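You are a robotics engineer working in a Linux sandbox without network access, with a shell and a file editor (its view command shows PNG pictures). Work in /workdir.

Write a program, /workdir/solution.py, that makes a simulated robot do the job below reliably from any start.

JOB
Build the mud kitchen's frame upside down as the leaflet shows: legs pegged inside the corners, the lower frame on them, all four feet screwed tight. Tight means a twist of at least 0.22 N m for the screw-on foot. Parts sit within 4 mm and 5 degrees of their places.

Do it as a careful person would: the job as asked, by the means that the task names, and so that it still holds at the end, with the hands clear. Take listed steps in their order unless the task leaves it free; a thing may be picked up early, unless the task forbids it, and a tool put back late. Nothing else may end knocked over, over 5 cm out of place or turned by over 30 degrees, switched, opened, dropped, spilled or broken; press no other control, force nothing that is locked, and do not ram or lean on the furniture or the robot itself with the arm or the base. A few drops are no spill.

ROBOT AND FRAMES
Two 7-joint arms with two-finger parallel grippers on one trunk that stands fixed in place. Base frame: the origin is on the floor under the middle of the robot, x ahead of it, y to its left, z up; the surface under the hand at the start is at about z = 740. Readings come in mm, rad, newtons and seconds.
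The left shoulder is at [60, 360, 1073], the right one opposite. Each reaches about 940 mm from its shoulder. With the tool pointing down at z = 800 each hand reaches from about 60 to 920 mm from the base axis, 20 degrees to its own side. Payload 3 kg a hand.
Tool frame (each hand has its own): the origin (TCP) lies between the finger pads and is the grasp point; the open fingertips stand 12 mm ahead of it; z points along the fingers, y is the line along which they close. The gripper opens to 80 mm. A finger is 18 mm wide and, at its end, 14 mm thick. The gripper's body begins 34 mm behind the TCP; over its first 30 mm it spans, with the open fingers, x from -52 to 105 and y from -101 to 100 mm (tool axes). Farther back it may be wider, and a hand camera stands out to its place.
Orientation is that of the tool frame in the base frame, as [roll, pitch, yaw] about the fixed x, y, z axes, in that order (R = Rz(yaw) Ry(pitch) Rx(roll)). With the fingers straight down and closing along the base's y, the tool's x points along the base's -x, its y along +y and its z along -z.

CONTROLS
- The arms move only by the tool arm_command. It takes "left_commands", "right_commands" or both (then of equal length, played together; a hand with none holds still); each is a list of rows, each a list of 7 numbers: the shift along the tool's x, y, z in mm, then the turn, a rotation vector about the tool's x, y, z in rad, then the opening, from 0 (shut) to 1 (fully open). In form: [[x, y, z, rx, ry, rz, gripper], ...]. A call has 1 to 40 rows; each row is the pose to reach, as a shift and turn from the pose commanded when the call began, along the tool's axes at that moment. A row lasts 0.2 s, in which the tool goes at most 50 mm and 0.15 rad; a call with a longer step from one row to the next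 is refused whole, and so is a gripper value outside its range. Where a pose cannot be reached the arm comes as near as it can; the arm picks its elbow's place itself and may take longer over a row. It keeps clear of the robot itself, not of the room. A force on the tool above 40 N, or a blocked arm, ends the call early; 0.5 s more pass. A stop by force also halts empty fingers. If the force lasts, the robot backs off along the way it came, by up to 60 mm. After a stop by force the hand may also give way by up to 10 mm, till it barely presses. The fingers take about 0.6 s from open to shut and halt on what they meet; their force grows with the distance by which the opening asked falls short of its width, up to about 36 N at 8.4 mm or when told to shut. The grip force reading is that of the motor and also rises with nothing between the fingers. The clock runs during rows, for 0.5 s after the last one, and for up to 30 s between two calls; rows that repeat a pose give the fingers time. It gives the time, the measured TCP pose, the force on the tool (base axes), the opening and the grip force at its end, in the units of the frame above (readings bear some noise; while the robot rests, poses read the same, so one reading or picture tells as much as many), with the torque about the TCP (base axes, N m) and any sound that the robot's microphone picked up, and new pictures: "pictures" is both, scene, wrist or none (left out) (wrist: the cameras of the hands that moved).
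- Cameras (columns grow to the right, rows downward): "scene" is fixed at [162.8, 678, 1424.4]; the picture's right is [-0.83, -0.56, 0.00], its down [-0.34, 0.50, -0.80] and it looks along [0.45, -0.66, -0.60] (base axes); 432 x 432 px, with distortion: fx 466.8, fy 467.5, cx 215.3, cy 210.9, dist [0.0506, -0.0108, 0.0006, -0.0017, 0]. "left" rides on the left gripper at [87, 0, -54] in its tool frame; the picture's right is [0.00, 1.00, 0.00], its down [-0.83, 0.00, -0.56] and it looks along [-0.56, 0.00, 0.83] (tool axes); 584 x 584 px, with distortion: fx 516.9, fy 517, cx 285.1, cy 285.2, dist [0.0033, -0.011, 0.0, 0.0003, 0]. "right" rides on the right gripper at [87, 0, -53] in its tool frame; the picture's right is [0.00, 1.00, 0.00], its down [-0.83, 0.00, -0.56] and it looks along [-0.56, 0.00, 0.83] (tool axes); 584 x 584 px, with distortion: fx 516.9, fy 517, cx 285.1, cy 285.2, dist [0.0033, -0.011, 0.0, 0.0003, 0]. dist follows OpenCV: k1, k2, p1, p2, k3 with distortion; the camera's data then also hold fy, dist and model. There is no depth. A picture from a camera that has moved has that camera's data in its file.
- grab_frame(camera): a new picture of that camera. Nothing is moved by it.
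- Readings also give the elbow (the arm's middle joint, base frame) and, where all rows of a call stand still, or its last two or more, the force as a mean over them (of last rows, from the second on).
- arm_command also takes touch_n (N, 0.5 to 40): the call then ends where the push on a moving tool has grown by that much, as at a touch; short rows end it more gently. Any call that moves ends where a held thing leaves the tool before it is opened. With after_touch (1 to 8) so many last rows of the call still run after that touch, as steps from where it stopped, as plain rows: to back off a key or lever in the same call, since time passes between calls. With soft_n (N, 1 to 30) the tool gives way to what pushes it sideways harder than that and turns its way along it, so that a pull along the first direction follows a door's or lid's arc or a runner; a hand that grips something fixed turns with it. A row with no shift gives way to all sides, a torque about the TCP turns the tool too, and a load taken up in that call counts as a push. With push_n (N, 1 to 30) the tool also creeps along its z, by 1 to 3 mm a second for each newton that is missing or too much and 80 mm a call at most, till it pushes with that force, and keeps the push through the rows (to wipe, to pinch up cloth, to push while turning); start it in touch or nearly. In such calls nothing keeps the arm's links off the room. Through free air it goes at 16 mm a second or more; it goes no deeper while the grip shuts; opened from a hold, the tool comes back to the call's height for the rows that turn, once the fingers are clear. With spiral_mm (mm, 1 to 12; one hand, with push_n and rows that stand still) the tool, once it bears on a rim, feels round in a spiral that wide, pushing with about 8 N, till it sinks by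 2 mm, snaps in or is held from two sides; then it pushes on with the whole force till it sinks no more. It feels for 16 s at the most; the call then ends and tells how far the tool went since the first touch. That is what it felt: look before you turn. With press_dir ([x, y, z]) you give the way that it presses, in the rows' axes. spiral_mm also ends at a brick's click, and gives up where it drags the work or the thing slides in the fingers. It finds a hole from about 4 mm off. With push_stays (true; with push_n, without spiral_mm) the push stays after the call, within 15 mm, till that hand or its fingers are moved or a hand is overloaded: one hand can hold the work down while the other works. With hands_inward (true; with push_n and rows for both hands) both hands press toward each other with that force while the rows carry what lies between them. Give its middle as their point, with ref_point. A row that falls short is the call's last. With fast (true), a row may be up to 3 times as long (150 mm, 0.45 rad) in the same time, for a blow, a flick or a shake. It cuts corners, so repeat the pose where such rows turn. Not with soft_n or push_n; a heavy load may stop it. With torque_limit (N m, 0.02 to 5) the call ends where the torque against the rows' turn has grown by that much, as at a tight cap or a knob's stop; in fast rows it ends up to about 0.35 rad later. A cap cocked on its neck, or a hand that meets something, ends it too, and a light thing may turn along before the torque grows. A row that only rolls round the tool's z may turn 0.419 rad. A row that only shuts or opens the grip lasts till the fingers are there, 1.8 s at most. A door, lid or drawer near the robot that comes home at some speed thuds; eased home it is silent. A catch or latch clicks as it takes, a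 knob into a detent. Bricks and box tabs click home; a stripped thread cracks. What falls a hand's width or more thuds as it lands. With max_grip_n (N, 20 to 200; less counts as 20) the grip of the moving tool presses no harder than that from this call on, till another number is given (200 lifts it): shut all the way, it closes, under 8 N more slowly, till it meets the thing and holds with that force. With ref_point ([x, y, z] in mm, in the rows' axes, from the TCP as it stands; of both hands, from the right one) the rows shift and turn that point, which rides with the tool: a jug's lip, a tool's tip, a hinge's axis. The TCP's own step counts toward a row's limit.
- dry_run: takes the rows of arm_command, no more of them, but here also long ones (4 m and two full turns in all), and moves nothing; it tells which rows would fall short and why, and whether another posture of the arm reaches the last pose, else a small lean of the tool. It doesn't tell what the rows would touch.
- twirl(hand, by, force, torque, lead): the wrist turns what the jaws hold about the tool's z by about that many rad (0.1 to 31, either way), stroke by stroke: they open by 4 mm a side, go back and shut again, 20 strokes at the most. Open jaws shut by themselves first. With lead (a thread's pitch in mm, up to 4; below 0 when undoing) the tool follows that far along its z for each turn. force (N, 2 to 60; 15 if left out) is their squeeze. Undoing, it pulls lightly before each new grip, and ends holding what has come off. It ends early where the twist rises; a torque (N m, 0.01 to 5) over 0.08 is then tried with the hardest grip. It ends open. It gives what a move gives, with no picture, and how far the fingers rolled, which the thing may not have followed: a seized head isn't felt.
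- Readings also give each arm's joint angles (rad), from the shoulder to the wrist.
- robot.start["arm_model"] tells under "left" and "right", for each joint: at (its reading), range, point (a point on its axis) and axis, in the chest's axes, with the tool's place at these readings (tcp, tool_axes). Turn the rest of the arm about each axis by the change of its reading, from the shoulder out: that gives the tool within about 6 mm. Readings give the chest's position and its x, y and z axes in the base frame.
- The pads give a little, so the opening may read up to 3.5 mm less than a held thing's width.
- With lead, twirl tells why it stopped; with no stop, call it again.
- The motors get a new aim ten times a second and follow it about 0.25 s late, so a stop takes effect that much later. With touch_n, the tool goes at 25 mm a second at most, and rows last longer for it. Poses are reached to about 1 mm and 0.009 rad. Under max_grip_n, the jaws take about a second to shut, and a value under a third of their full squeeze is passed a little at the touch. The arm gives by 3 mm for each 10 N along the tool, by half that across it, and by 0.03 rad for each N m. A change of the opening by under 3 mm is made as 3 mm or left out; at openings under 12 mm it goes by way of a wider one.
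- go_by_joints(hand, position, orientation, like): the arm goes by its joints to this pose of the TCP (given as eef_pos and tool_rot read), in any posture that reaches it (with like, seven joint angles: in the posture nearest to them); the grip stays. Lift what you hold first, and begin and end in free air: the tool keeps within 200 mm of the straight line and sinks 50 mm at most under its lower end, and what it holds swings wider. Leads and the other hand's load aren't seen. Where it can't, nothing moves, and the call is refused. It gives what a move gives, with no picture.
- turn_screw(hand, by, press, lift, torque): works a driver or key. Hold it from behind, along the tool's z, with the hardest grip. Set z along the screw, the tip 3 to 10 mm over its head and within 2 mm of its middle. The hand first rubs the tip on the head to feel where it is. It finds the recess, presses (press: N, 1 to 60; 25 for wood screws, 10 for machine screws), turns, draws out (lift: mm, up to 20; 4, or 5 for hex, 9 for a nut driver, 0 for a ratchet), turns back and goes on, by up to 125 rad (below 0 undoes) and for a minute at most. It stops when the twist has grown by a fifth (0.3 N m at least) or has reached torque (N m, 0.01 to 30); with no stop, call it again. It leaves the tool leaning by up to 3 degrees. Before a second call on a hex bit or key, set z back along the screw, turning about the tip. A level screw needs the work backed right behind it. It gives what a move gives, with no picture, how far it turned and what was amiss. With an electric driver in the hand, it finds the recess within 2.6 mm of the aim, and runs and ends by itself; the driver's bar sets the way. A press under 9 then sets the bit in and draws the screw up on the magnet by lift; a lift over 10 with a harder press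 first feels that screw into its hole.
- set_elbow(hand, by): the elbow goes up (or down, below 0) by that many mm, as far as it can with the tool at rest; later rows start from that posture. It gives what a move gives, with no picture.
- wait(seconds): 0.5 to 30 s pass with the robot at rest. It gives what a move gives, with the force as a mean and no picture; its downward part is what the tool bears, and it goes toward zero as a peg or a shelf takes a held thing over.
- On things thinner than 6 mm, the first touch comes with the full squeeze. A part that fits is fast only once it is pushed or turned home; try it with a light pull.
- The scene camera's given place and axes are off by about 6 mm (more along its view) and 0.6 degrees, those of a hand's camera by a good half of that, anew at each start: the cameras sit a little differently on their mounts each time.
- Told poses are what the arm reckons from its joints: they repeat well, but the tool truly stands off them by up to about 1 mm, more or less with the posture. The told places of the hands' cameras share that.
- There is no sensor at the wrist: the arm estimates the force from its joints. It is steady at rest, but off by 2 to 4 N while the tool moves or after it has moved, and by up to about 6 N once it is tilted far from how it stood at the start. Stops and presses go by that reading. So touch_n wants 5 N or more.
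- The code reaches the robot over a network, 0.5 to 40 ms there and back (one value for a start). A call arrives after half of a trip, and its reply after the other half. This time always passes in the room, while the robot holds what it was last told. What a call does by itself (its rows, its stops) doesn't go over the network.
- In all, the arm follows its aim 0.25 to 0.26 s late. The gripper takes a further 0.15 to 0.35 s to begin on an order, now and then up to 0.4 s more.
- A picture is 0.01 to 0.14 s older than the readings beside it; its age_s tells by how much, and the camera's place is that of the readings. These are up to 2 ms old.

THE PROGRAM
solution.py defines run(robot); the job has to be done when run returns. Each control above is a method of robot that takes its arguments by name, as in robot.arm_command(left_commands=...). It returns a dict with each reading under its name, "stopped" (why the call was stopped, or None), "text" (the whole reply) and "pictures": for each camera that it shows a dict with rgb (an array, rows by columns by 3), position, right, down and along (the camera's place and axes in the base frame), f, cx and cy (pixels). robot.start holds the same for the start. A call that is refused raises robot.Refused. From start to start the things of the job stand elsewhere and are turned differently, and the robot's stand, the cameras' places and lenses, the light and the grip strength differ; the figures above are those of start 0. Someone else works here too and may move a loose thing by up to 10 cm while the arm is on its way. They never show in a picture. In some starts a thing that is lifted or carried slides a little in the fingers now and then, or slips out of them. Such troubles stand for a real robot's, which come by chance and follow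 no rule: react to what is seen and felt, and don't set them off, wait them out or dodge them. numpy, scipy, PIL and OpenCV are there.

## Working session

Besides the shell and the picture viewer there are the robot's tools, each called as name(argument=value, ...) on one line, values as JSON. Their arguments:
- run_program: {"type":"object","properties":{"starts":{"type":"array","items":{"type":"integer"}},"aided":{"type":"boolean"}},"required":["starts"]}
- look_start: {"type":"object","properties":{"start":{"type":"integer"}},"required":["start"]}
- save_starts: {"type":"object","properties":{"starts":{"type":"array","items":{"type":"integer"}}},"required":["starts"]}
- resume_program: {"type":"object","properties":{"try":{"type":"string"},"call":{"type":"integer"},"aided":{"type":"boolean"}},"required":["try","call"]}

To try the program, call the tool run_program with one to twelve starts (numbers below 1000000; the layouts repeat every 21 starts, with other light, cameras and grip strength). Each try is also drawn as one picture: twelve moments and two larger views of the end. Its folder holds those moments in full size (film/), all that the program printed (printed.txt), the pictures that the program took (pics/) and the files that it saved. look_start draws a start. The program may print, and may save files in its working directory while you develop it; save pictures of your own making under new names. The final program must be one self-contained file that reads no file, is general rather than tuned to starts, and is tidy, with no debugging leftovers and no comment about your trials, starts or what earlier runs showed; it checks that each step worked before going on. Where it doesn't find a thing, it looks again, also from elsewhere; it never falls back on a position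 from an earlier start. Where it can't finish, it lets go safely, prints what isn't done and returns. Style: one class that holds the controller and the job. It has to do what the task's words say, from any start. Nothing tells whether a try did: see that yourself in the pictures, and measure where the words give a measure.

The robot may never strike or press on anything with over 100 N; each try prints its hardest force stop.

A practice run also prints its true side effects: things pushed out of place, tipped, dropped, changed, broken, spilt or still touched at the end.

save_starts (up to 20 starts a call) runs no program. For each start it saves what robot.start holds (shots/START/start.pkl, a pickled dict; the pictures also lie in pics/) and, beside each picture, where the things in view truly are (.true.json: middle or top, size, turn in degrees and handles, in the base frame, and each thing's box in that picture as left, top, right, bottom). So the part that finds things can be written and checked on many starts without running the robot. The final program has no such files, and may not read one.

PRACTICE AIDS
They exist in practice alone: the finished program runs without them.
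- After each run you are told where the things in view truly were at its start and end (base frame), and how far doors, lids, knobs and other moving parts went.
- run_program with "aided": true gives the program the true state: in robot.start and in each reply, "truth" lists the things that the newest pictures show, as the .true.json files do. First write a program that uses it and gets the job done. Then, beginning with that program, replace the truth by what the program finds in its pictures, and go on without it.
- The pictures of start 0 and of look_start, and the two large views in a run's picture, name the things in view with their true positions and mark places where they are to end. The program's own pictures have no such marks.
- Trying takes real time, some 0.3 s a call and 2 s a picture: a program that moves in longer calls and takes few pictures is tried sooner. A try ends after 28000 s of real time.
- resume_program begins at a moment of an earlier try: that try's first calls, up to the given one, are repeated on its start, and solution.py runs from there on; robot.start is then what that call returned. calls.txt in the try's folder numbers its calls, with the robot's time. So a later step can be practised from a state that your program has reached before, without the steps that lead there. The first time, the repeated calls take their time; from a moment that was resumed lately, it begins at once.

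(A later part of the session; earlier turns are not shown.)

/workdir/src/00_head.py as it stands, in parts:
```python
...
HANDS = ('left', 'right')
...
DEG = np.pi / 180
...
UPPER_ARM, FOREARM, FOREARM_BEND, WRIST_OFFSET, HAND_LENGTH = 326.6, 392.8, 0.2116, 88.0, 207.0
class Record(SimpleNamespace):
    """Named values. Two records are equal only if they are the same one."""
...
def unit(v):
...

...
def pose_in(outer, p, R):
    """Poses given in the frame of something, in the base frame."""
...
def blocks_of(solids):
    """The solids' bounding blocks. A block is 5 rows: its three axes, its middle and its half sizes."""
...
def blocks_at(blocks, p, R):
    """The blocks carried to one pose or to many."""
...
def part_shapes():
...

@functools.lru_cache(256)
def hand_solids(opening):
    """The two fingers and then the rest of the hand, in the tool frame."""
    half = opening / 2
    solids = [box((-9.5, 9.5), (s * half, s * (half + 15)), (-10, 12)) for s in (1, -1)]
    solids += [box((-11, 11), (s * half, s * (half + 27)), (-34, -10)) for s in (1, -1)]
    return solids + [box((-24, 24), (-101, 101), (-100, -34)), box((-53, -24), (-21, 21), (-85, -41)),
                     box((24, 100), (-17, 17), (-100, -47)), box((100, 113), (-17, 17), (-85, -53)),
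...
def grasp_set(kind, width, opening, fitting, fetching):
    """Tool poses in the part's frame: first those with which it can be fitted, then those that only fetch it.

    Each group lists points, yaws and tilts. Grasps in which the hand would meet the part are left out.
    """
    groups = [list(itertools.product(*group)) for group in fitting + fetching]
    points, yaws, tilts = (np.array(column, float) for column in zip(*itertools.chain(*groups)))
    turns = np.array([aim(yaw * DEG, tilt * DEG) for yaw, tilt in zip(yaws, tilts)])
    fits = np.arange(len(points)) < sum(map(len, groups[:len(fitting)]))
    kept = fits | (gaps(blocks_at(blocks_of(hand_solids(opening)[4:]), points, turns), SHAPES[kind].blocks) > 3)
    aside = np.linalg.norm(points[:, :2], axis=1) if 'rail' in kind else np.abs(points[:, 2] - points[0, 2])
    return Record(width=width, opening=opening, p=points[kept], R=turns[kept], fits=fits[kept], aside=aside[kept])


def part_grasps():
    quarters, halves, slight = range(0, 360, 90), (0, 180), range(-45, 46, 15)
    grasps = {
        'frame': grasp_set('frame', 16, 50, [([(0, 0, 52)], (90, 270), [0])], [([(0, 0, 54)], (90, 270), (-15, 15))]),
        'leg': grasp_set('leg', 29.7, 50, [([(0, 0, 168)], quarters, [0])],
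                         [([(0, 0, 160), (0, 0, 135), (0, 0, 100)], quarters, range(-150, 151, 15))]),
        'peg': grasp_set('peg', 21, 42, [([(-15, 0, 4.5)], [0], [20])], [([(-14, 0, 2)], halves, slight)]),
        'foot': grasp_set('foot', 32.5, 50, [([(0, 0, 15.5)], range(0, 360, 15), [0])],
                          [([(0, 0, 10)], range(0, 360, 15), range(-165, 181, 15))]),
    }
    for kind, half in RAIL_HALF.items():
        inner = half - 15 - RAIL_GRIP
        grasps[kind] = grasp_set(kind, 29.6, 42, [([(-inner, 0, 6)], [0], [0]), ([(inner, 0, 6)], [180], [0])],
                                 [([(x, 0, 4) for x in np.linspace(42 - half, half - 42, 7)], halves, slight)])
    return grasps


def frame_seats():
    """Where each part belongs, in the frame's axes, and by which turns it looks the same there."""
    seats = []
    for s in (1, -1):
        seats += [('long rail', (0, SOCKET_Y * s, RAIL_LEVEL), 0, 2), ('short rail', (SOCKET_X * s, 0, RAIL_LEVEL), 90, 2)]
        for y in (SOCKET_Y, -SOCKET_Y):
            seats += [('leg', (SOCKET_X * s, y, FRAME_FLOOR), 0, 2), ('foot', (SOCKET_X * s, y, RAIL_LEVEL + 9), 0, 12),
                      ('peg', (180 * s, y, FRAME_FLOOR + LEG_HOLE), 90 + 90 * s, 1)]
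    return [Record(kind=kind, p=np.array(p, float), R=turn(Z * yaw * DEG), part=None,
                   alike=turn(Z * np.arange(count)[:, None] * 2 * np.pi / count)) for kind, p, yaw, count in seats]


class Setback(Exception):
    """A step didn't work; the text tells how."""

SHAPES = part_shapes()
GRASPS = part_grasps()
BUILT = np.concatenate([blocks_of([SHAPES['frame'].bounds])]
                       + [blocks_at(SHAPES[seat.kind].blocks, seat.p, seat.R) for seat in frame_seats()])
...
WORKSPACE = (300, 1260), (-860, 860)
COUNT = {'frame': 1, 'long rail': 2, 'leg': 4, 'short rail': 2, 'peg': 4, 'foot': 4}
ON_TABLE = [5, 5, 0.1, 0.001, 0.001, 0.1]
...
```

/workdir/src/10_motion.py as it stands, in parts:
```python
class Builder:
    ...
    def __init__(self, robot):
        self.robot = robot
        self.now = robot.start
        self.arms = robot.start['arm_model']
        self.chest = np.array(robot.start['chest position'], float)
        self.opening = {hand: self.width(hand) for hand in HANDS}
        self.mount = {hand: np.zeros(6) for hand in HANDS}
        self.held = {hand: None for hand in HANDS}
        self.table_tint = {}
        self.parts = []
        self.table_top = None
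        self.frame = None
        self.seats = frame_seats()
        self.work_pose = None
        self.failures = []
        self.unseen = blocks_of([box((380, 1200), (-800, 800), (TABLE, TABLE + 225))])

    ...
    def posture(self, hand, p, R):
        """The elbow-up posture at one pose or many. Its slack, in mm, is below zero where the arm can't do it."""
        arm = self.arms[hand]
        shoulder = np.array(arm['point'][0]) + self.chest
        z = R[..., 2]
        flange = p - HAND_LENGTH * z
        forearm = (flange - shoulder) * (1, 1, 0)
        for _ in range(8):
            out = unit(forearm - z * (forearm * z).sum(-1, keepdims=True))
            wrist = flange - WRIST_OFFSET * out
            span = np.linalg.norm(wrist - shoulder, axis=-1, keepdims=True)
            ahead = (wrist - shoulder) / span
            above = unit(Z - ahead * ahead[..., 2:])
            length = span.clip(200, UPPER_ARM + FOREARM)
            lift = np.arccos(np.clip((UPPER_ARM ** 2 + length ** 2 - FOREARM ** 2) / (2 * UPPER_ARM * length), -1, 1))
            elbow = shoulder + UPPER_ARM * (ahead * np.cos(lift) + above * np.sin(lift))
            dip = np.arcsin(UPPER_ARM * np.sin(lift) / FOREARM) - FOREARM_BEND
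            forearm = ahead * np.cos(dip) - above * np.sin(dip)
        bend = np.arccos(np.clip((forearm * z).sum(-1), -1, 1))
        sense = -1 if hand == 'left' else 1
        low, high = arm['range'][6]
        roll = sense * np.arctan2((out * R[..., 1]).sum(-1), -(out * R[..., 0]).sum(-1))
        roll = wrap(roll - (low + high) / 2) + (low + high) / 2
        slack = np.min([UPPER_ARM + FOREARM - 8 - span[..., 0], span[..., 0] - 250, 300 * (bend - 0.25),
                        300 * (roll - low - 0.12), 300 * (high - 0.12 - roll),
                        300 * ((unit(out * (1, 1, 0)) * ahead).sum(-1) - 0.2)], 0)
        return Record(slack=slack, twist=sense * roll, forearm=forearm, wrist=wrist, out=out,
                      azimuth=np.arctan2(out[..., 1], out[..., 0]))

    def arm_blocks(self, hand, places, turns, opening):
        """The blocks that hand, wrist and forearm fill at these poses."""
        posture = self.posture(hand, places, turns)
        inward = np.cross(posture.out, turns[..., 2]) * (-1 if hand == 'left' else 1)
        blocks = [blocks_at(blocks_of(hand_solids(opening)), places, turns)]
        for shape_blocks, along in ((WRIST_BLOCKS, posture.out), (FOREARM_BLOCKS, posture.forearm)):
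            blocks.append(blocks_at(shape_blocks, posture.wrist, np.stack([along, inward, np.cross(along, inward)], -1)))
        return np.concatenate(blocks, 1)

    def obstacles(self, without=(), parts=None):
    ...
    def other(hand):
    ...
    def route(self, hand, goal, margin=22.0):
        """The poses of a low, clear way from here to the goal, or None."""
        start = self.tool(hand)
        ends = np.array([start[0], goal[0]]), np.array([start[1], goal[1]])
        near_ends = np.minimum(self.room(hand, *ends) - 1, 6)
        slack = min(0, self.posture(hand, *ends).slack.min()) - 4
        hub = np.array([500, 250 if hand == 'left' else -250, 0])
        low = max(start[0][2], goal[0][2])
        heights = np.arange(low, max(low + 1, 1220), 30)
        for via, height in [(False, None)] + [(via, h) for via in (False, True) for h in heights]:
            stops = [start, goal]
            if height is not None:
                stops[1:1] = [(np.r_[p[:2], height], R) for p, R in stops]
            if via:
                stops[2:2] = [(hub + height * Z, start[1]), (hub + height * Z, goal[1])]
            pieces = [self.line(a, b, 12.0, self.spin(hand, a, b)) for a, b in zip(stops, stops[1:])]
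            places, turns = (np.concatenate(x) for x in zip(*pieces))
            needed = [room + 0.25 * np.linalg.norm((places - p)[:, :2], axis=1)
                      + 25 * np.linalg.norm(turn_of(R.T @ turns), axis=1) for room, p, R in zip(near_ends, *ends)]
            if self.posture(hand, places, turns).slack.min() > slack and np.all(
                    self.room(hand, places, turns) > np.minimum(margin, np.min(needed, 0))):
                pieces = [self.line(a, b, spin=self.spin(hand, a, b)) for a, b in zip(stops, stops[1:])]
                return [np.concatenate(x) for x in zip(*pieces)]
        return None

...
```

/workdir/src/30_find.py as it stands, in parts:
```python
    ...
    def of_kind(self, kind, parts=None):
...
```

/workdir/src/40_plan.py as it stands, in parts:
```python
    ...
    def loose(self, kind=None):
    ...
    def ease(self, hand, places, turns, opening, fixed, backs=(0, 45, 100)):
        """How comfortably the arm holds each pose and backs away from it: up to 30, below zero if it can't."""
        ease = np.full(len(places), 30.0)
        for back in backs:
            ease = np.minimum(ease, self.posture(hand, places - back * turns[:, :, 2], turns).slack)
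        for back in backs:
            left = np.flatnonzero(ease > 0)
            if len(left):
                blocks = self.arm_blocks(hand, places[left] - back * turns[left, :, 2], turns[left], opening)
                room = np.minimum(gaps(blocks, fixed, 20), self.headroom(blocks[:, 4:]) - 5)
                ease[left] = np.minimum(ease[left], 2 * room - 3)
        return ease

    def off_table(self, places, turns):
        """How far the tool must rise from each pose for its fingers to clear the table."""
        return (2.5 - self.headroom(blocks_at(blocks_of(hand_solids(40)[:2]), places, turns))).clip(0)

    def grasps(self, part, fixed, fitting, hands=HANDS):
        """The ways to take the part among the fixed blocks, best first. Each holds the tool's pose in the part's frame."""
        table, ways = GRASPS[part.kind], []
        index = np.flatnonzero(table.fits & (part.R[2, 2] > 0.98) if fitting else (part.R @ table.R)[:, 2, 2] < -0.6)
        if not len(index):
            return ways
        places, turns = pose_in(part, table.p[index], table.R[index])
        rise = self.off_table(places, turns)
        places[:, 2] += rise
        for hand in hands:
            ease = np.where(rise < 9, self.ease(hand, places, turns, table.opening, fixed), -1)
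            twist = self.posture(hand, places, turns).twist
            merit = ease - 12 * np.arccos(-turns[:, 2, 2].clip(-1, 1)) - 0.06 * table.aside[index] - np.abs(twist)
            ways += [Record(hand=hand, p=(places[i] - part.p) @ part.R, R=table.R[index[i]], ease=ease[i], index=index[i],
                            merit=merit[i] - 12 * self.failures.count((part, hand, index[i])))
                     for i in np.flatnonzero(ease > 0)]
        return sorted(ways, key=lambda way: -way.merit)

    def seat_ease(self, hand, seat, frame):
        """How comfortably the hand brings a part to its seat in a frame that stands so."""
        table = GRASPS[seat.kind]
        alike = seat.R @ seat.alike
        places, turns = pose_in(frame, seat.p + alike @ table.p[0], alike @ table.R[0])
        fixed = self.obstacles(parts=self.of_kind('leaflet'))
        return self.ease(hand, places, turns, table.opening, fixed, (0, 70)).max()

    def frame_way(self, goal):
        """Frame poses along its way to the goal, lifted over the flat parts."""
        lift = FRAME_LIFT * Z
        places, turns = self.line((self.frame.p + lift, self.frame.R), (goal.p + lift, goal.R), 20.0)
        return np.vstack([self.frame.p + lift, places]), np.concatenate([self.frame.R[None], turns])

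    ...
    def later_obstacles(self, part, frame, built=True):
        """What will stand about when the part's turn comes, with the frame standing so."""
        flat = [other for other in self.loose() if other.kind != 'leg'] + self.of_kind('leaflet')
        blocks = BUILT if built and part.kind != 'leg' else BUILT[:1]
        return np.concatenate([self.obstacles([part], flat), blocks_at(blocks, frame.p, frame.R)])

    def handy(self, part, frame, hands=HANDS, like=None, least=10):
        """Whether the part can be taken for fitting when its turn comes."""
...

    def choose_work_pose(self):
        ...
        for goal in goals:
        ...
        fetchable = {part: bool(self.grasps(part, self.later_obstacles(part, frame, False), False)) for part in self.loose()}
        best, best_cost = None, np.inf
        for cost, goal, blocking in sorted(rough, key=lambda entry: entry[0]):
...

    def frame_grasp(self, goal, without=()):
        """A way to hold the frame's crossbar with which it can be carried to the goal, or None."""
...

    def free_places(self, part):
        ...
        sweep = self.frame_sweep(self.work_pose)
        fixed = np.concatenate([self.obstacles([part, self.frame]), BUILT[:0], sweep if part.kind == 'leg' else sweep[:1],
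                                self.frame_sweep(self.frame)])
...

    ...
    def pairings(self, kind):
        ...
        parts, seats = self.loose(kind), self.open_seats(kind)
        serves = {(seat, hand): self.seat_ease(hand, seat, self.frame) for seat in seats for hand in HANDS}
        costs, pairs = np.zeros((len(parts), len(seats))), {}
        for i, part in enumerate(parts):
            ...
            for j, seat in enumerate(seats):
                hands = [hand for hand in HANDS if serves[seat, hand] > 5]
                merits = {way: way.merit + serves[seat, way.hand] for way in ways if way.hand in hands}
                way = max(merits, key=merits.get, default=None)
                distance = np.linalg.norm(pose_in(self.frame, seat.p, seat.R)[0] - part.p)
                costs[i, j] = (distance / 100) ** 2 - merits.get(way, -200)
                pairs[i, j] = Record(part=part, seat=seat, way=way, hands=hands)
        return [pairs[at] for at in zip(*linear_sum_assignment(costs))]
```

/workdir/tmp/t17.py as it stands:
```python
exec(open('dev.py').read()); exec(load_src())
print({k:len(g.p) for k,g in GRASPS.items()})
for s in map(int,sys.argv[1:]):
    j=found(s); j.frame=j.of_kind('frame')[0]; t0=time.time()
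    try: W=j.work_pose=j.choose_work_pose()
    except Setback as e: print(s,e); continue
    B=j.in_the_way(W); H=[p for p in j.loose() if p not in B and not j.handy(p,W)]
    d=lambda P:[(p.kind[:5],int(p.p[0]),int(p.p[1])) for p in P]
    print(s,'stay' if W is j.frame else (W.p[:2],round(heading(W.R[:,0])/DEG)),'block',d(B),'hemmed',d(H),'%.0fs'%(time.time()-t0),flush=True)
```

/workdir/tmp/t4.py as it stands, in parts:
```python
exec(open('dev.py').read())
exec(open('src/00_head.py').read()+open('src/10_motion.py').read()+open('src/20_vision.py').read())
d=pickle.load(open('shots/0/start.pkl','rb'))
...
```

```bash
cd /workdir; python3 - <<'E'
s=open('src/00_head.py').read()
s=s.replace("""[([(0, 0, 168)], quarters, [0])],""","""[([(0, 0, 168)], quarters, [0]), ([(0, 0, 165)], quarters, (-30, -15, 15, 30))],""")
s=s.replace("""[([(-15, 0, 4.5)], [0], [20])]""","""[([(-15, 0, 4.5)], [0], (20, 14))]""")
s=s.replace("RAIL_LEVEL + 9), 0, 12)","RAIL_LEVEL + 9), 0, 4)")
s=s.replace("""    return Record(width=width, opening=opening, p=points[kept], R=turns[kept], fits=fits[kept], aside=aside[kept])""",
"""    cost = 0.06 * aside + 12 * DEG * np.abs(tilts - tilts[0]) * fits
    return Record(width=width, opening=opening, p=points[kept], R=turns[kept], fits=fits[kept], cost=cost[kept])""")
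s=s.replace("""SHAPES = part_shapes()
""","""@functools.lru_cache(256)
def hand_blocks(opening):
    return blocks_of(hand_solids(opening))


SHAPES = part_shapes()
""").replace("blocks_of(hand_solids(opening)[4:])","hand_blocks(opening)[4:]")
open('src/00_head.py','w').write(s)
s=open('src/10_motion.py').read()
s=s.replace("blocks_of(hand_solids(opening))","hand_blocks(round(opening))")
s=s.replace("""        shoulder = np.array(arm['point'][0]) + self.chest
""","""        shoulder = self.shoulder[hand]
""").replace("""        self.chest = np.array(robot.start['chest position'], float)
""","""        self.shoulder = {hand: np.add(self.arms[hand]['point'][0], robot.start['chest position']) for hand in HANDS}
""")
s=s.replace("""        slack = np.min([UPPER_ARM + FOREARM - 8 - span[..., 0], span""","""        spare = UPPER_ARM + FOREARM - 8 - span[..., 0]
        slack = np.min([spare, span""").replace("Record(slack=slack, twist","Record(slack=slack, spare=spare, twist")
s=s.replace("""    def arm_blocks(""","""    def within_reach(self, hand, p, R):
        \"\"\"The place, drawn level toward the shoulder as far as the arm's length asks.\"\"\"
        return p + unit((self.shoulder[hand] - p) * (1, 1, 0)) * 1.1 * max(0, 10 - self.posture(hand, p, R).spare)

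    def arm_blocks(""")
s=s.replace("""[(np.r_[p[:2], height], R) for p, R in stops]""","""[(self.within_reach(hand, np.r_[p[:2], height], R), R) for p, R in stops]""")
open('src/10_motion.py','w').write(s)
s=open('src/40_plan.py').read()
s=s.replace("blocks_of(hand_solids(40)[:2])","hand_blocks(40)[:2]")
s=s.replace("""        for back in backs:
            ease = np.minimum(ease, self.posture""","""        for back in backs[:2]:
            ease = np.minimum(ease, self.posture""")
s=s.replace("""            merit = ease - 12 * np.arccos(-turns[:, 2, 2].clip(-1, 1)) - 0.06 * table.aside[index] - np.abs(twist)
""","""            merit = ease - table.cost[index] - np.abs(twist) - 12 * np.arccos(-turns[:, 2, 2].clip(-1, 1)) * (not fitting)
""")
a=s.index("    def seat_ease("); b=s.index("    def frame_way")
s=s[:a]+'''    def seat_ease(self, hand, seat, frame, grasps):
        """How comfortably the hand brings a part to its seat in a frame that stands so, for each of the grasps."""
        table = GRASPS[seat.kind]
        alike = (seat.R @ seat.alike)[:, None]
        places, turns = pose_in(frame, seat.p + (alike @ table.p[grasps, :, None])[..., 0], alike @ table.R[grasps])
        ease = self.ease(hand, places.reshape(-1, 3), turns.reshape(-1, 3, 3), table.opening,
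                         self.obstacles(parts=self.of_kind('leaflet')), (0, 70))
        return ease.reshape(len(alike), -1).max(0)

    def serving(self, seat, frame, least=5):
        """The hands that reach the seat."""
        return [hand for hand in HANDS if self.seat_ease(hand, seat, frame, [0])[0] > least]

'''+s[b:]
s=s.replace("""        flat = [other for other in self.loose() if other.kind != 'leg'] + self.of_kind('leaflet')
        blocks = BUILT if built and part.kind != 'leg' else BUILT[:1]
        return np.concatenate([self.obstacles([part], flat), blocks_at(blocks, frame.p, frame.R)])
""","""        kinds = ORDER[ORDER.index(part.kind) + 1 if built else 1:] + ('leaflet',)
        others = [other for other in self.loose() + self.of_kind('leaflet') if other.kind in kinds]
        blocks = BUILT if built and part.kind != 'leg' else BUILT[:1]
        return np.concatenate([self.obstacles([part], others), blocks_at(blocks, frame.p, frame.R)])
""").replace("like=None, least=10","like=None, least=4")
a=s.index("        best, best_cost = None"); b=s.index("    def frame_grasp")
s=s[:a]+'''        costs = {}
        for cost, goal, blocking in sorted(rough, key=lambda entry: entry[0]):
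            if len(costs) >= 12 and min(costs.values()) < 20 or len(costs) >= 60:
                break
            if (all(fetchable[part] for part in blocking) and all(self.serving(seat, goal, 15) for seat in self.seats)
                    and (goal is frame or self.frame_grasp(goal, self.loose()))):
                costs[goal] = cost + sum(
                    1 if fetchable[part] or self.grasps(part, self.later_obstacles(part, goal, False), False) else 20
                    for part in self.loose() if part not in blocking and not self.handy(part, goal))
        if not costs:
            raise Setback('there is no room to build')
        return min(costs, key=costs.get)

'''+s[b:]
s=s.replace("""        serves = {(seat, hand): self.seat_ease(hand, seat, self.frame) for seat in seats for hand in HANDS}
""","""        fitting = np.flatnonzero(GRASPS[kind].fits)
        serves = {(seat, hand): self.seat_ease(hand, seat, self.frame, fitting) for seat in seats for hand in HANDS}
""").replace("""                hands = [hand for hand in HANDS if serves[seat, hand] > 5]
                merits = {way: way.merit + serves[seat, way.hand] for way in ways if way.hand in hands}
""","""                merits = {way: way.merit + serves[seat, way.hand][way.index] for way in ways
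                          if serves[seat, way.hand][way.index] > 5}
""").replace("way=way, hands=hands)","way=way)").replace("BUILT[:0], ","")
open('src/40_plan.py','w').write(s)
s=open('src/00_head.py').read()
s=s.replace("COUNT = {","ORDER = ('leg', 'peg', 'long rail', 'short rail', 'foot')\nCOUNT = {")
open('src/00_head.py','w').write(s)
E
export OMP_NUM_THREADS=1 OPENBLAS_NUM_THREADS=1; (python3 tmp/t17.py 0 1 2 3 4 5 6 7 8 9 > tmp/o1 2>&1 &  python3 tmp/t17.py 10 11 12 13 14 15 16 17 18 19 > tmp/o2 2>&1; wait); cat tmp/o1 tmp/o2 | tr -d "',"
```

```text
{frame: 6 leg: 116 peg: 14 foot: 600 long rail: 66 short rail: 62}
0 (array([ 660. -120.]) 90) block [] hemmed [(foot 486 -231) (foot 784 143)] 6s
1 (array([ 700. -100.]) -80) block [(leg 755 -197) (leg 781 -270) (leg 686 146) (short 663 -322) (peg 653 -253) (foot 833 -190)] hemmed [(long  941 415) (short 841 170) (peg 582 264) (peg 552 -223)] 5s
2 (array([620.  60.]) 110) block [(foot 609 -157)] hemmed [(foot 799 -114) (foot 599 283)] 6s
3 (array([ 600. -120.]) 70) block [] hemmed [(leg 943 191) (foot 888 -351)] 6s
4 (array([680.  60.]) -100) block [(leg 798 -117) (short 697 171)] hemmed [(foot 520 114)] 8s
5 stay block [] hemmed [(foot 720 311) (foot 856 273) (foot 838 -95) (foot 818 -155)] 4s
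6 (array([640.  40.]) -100) block [] hemmed [(foot 764 302) (foot 718 -238) (foot 858 40)] 3s
7 (array([580.  20.]) 80) block [(leg 611 -162) (foot 459 -142)] hemmed [(foot 852 -178)] 4s
8 (array([600.  20.]) 90) block [] hemmed [(foot 793 -266) (foot 820 -4) (foot 769 270)] 4s
9 (array([560.   0.]) 80) block [(foot 405 -142)] hemmed [(foot 718 -240) (foot 763 257)] 5s
{frame: 6 leg: 116 peg: 14 foot: 600 long rail: 66 short rail: 62}
10 stay block [] hemmed [(foot 586 122) (foot 859 -493) (foot 417 19) (foot 773 -285)] 5s
11 stay block [] hemmed [(foot 661 175) (foot 765 -303)] 5s
12 (array([600. -20.]) -70) block [] hemmed [(foot 651 -300) (foot 828 72)] 4s
13 stay block [] hemmed [(peg 453 239) (foot 840 -198) (foot 821 -92) (foot 824 86)] 4s
14 stay block [] hemmed [(leg 939 -305) (foot 687 -305) (foot 816 -199)] 4s
15 stay block [] hemmed [(foot 695 128) (foot 847 217)] 4s
16 stay block [] hemmed [(foot 780 56)] 5s
17 (array([640. -60.]) -90) block [(leg 636 146)] hemmed [(foot 552 -294) (foot 642 -345)] 4s
18 (array([660. -80.]) 110) block [(leg 714 106)] hemmed [(foot 736 -312) (foot 819 -356)] 4s
19 (array([600. -20.]) -110) block [] hemmed [(foot 592 222)] 5s
```

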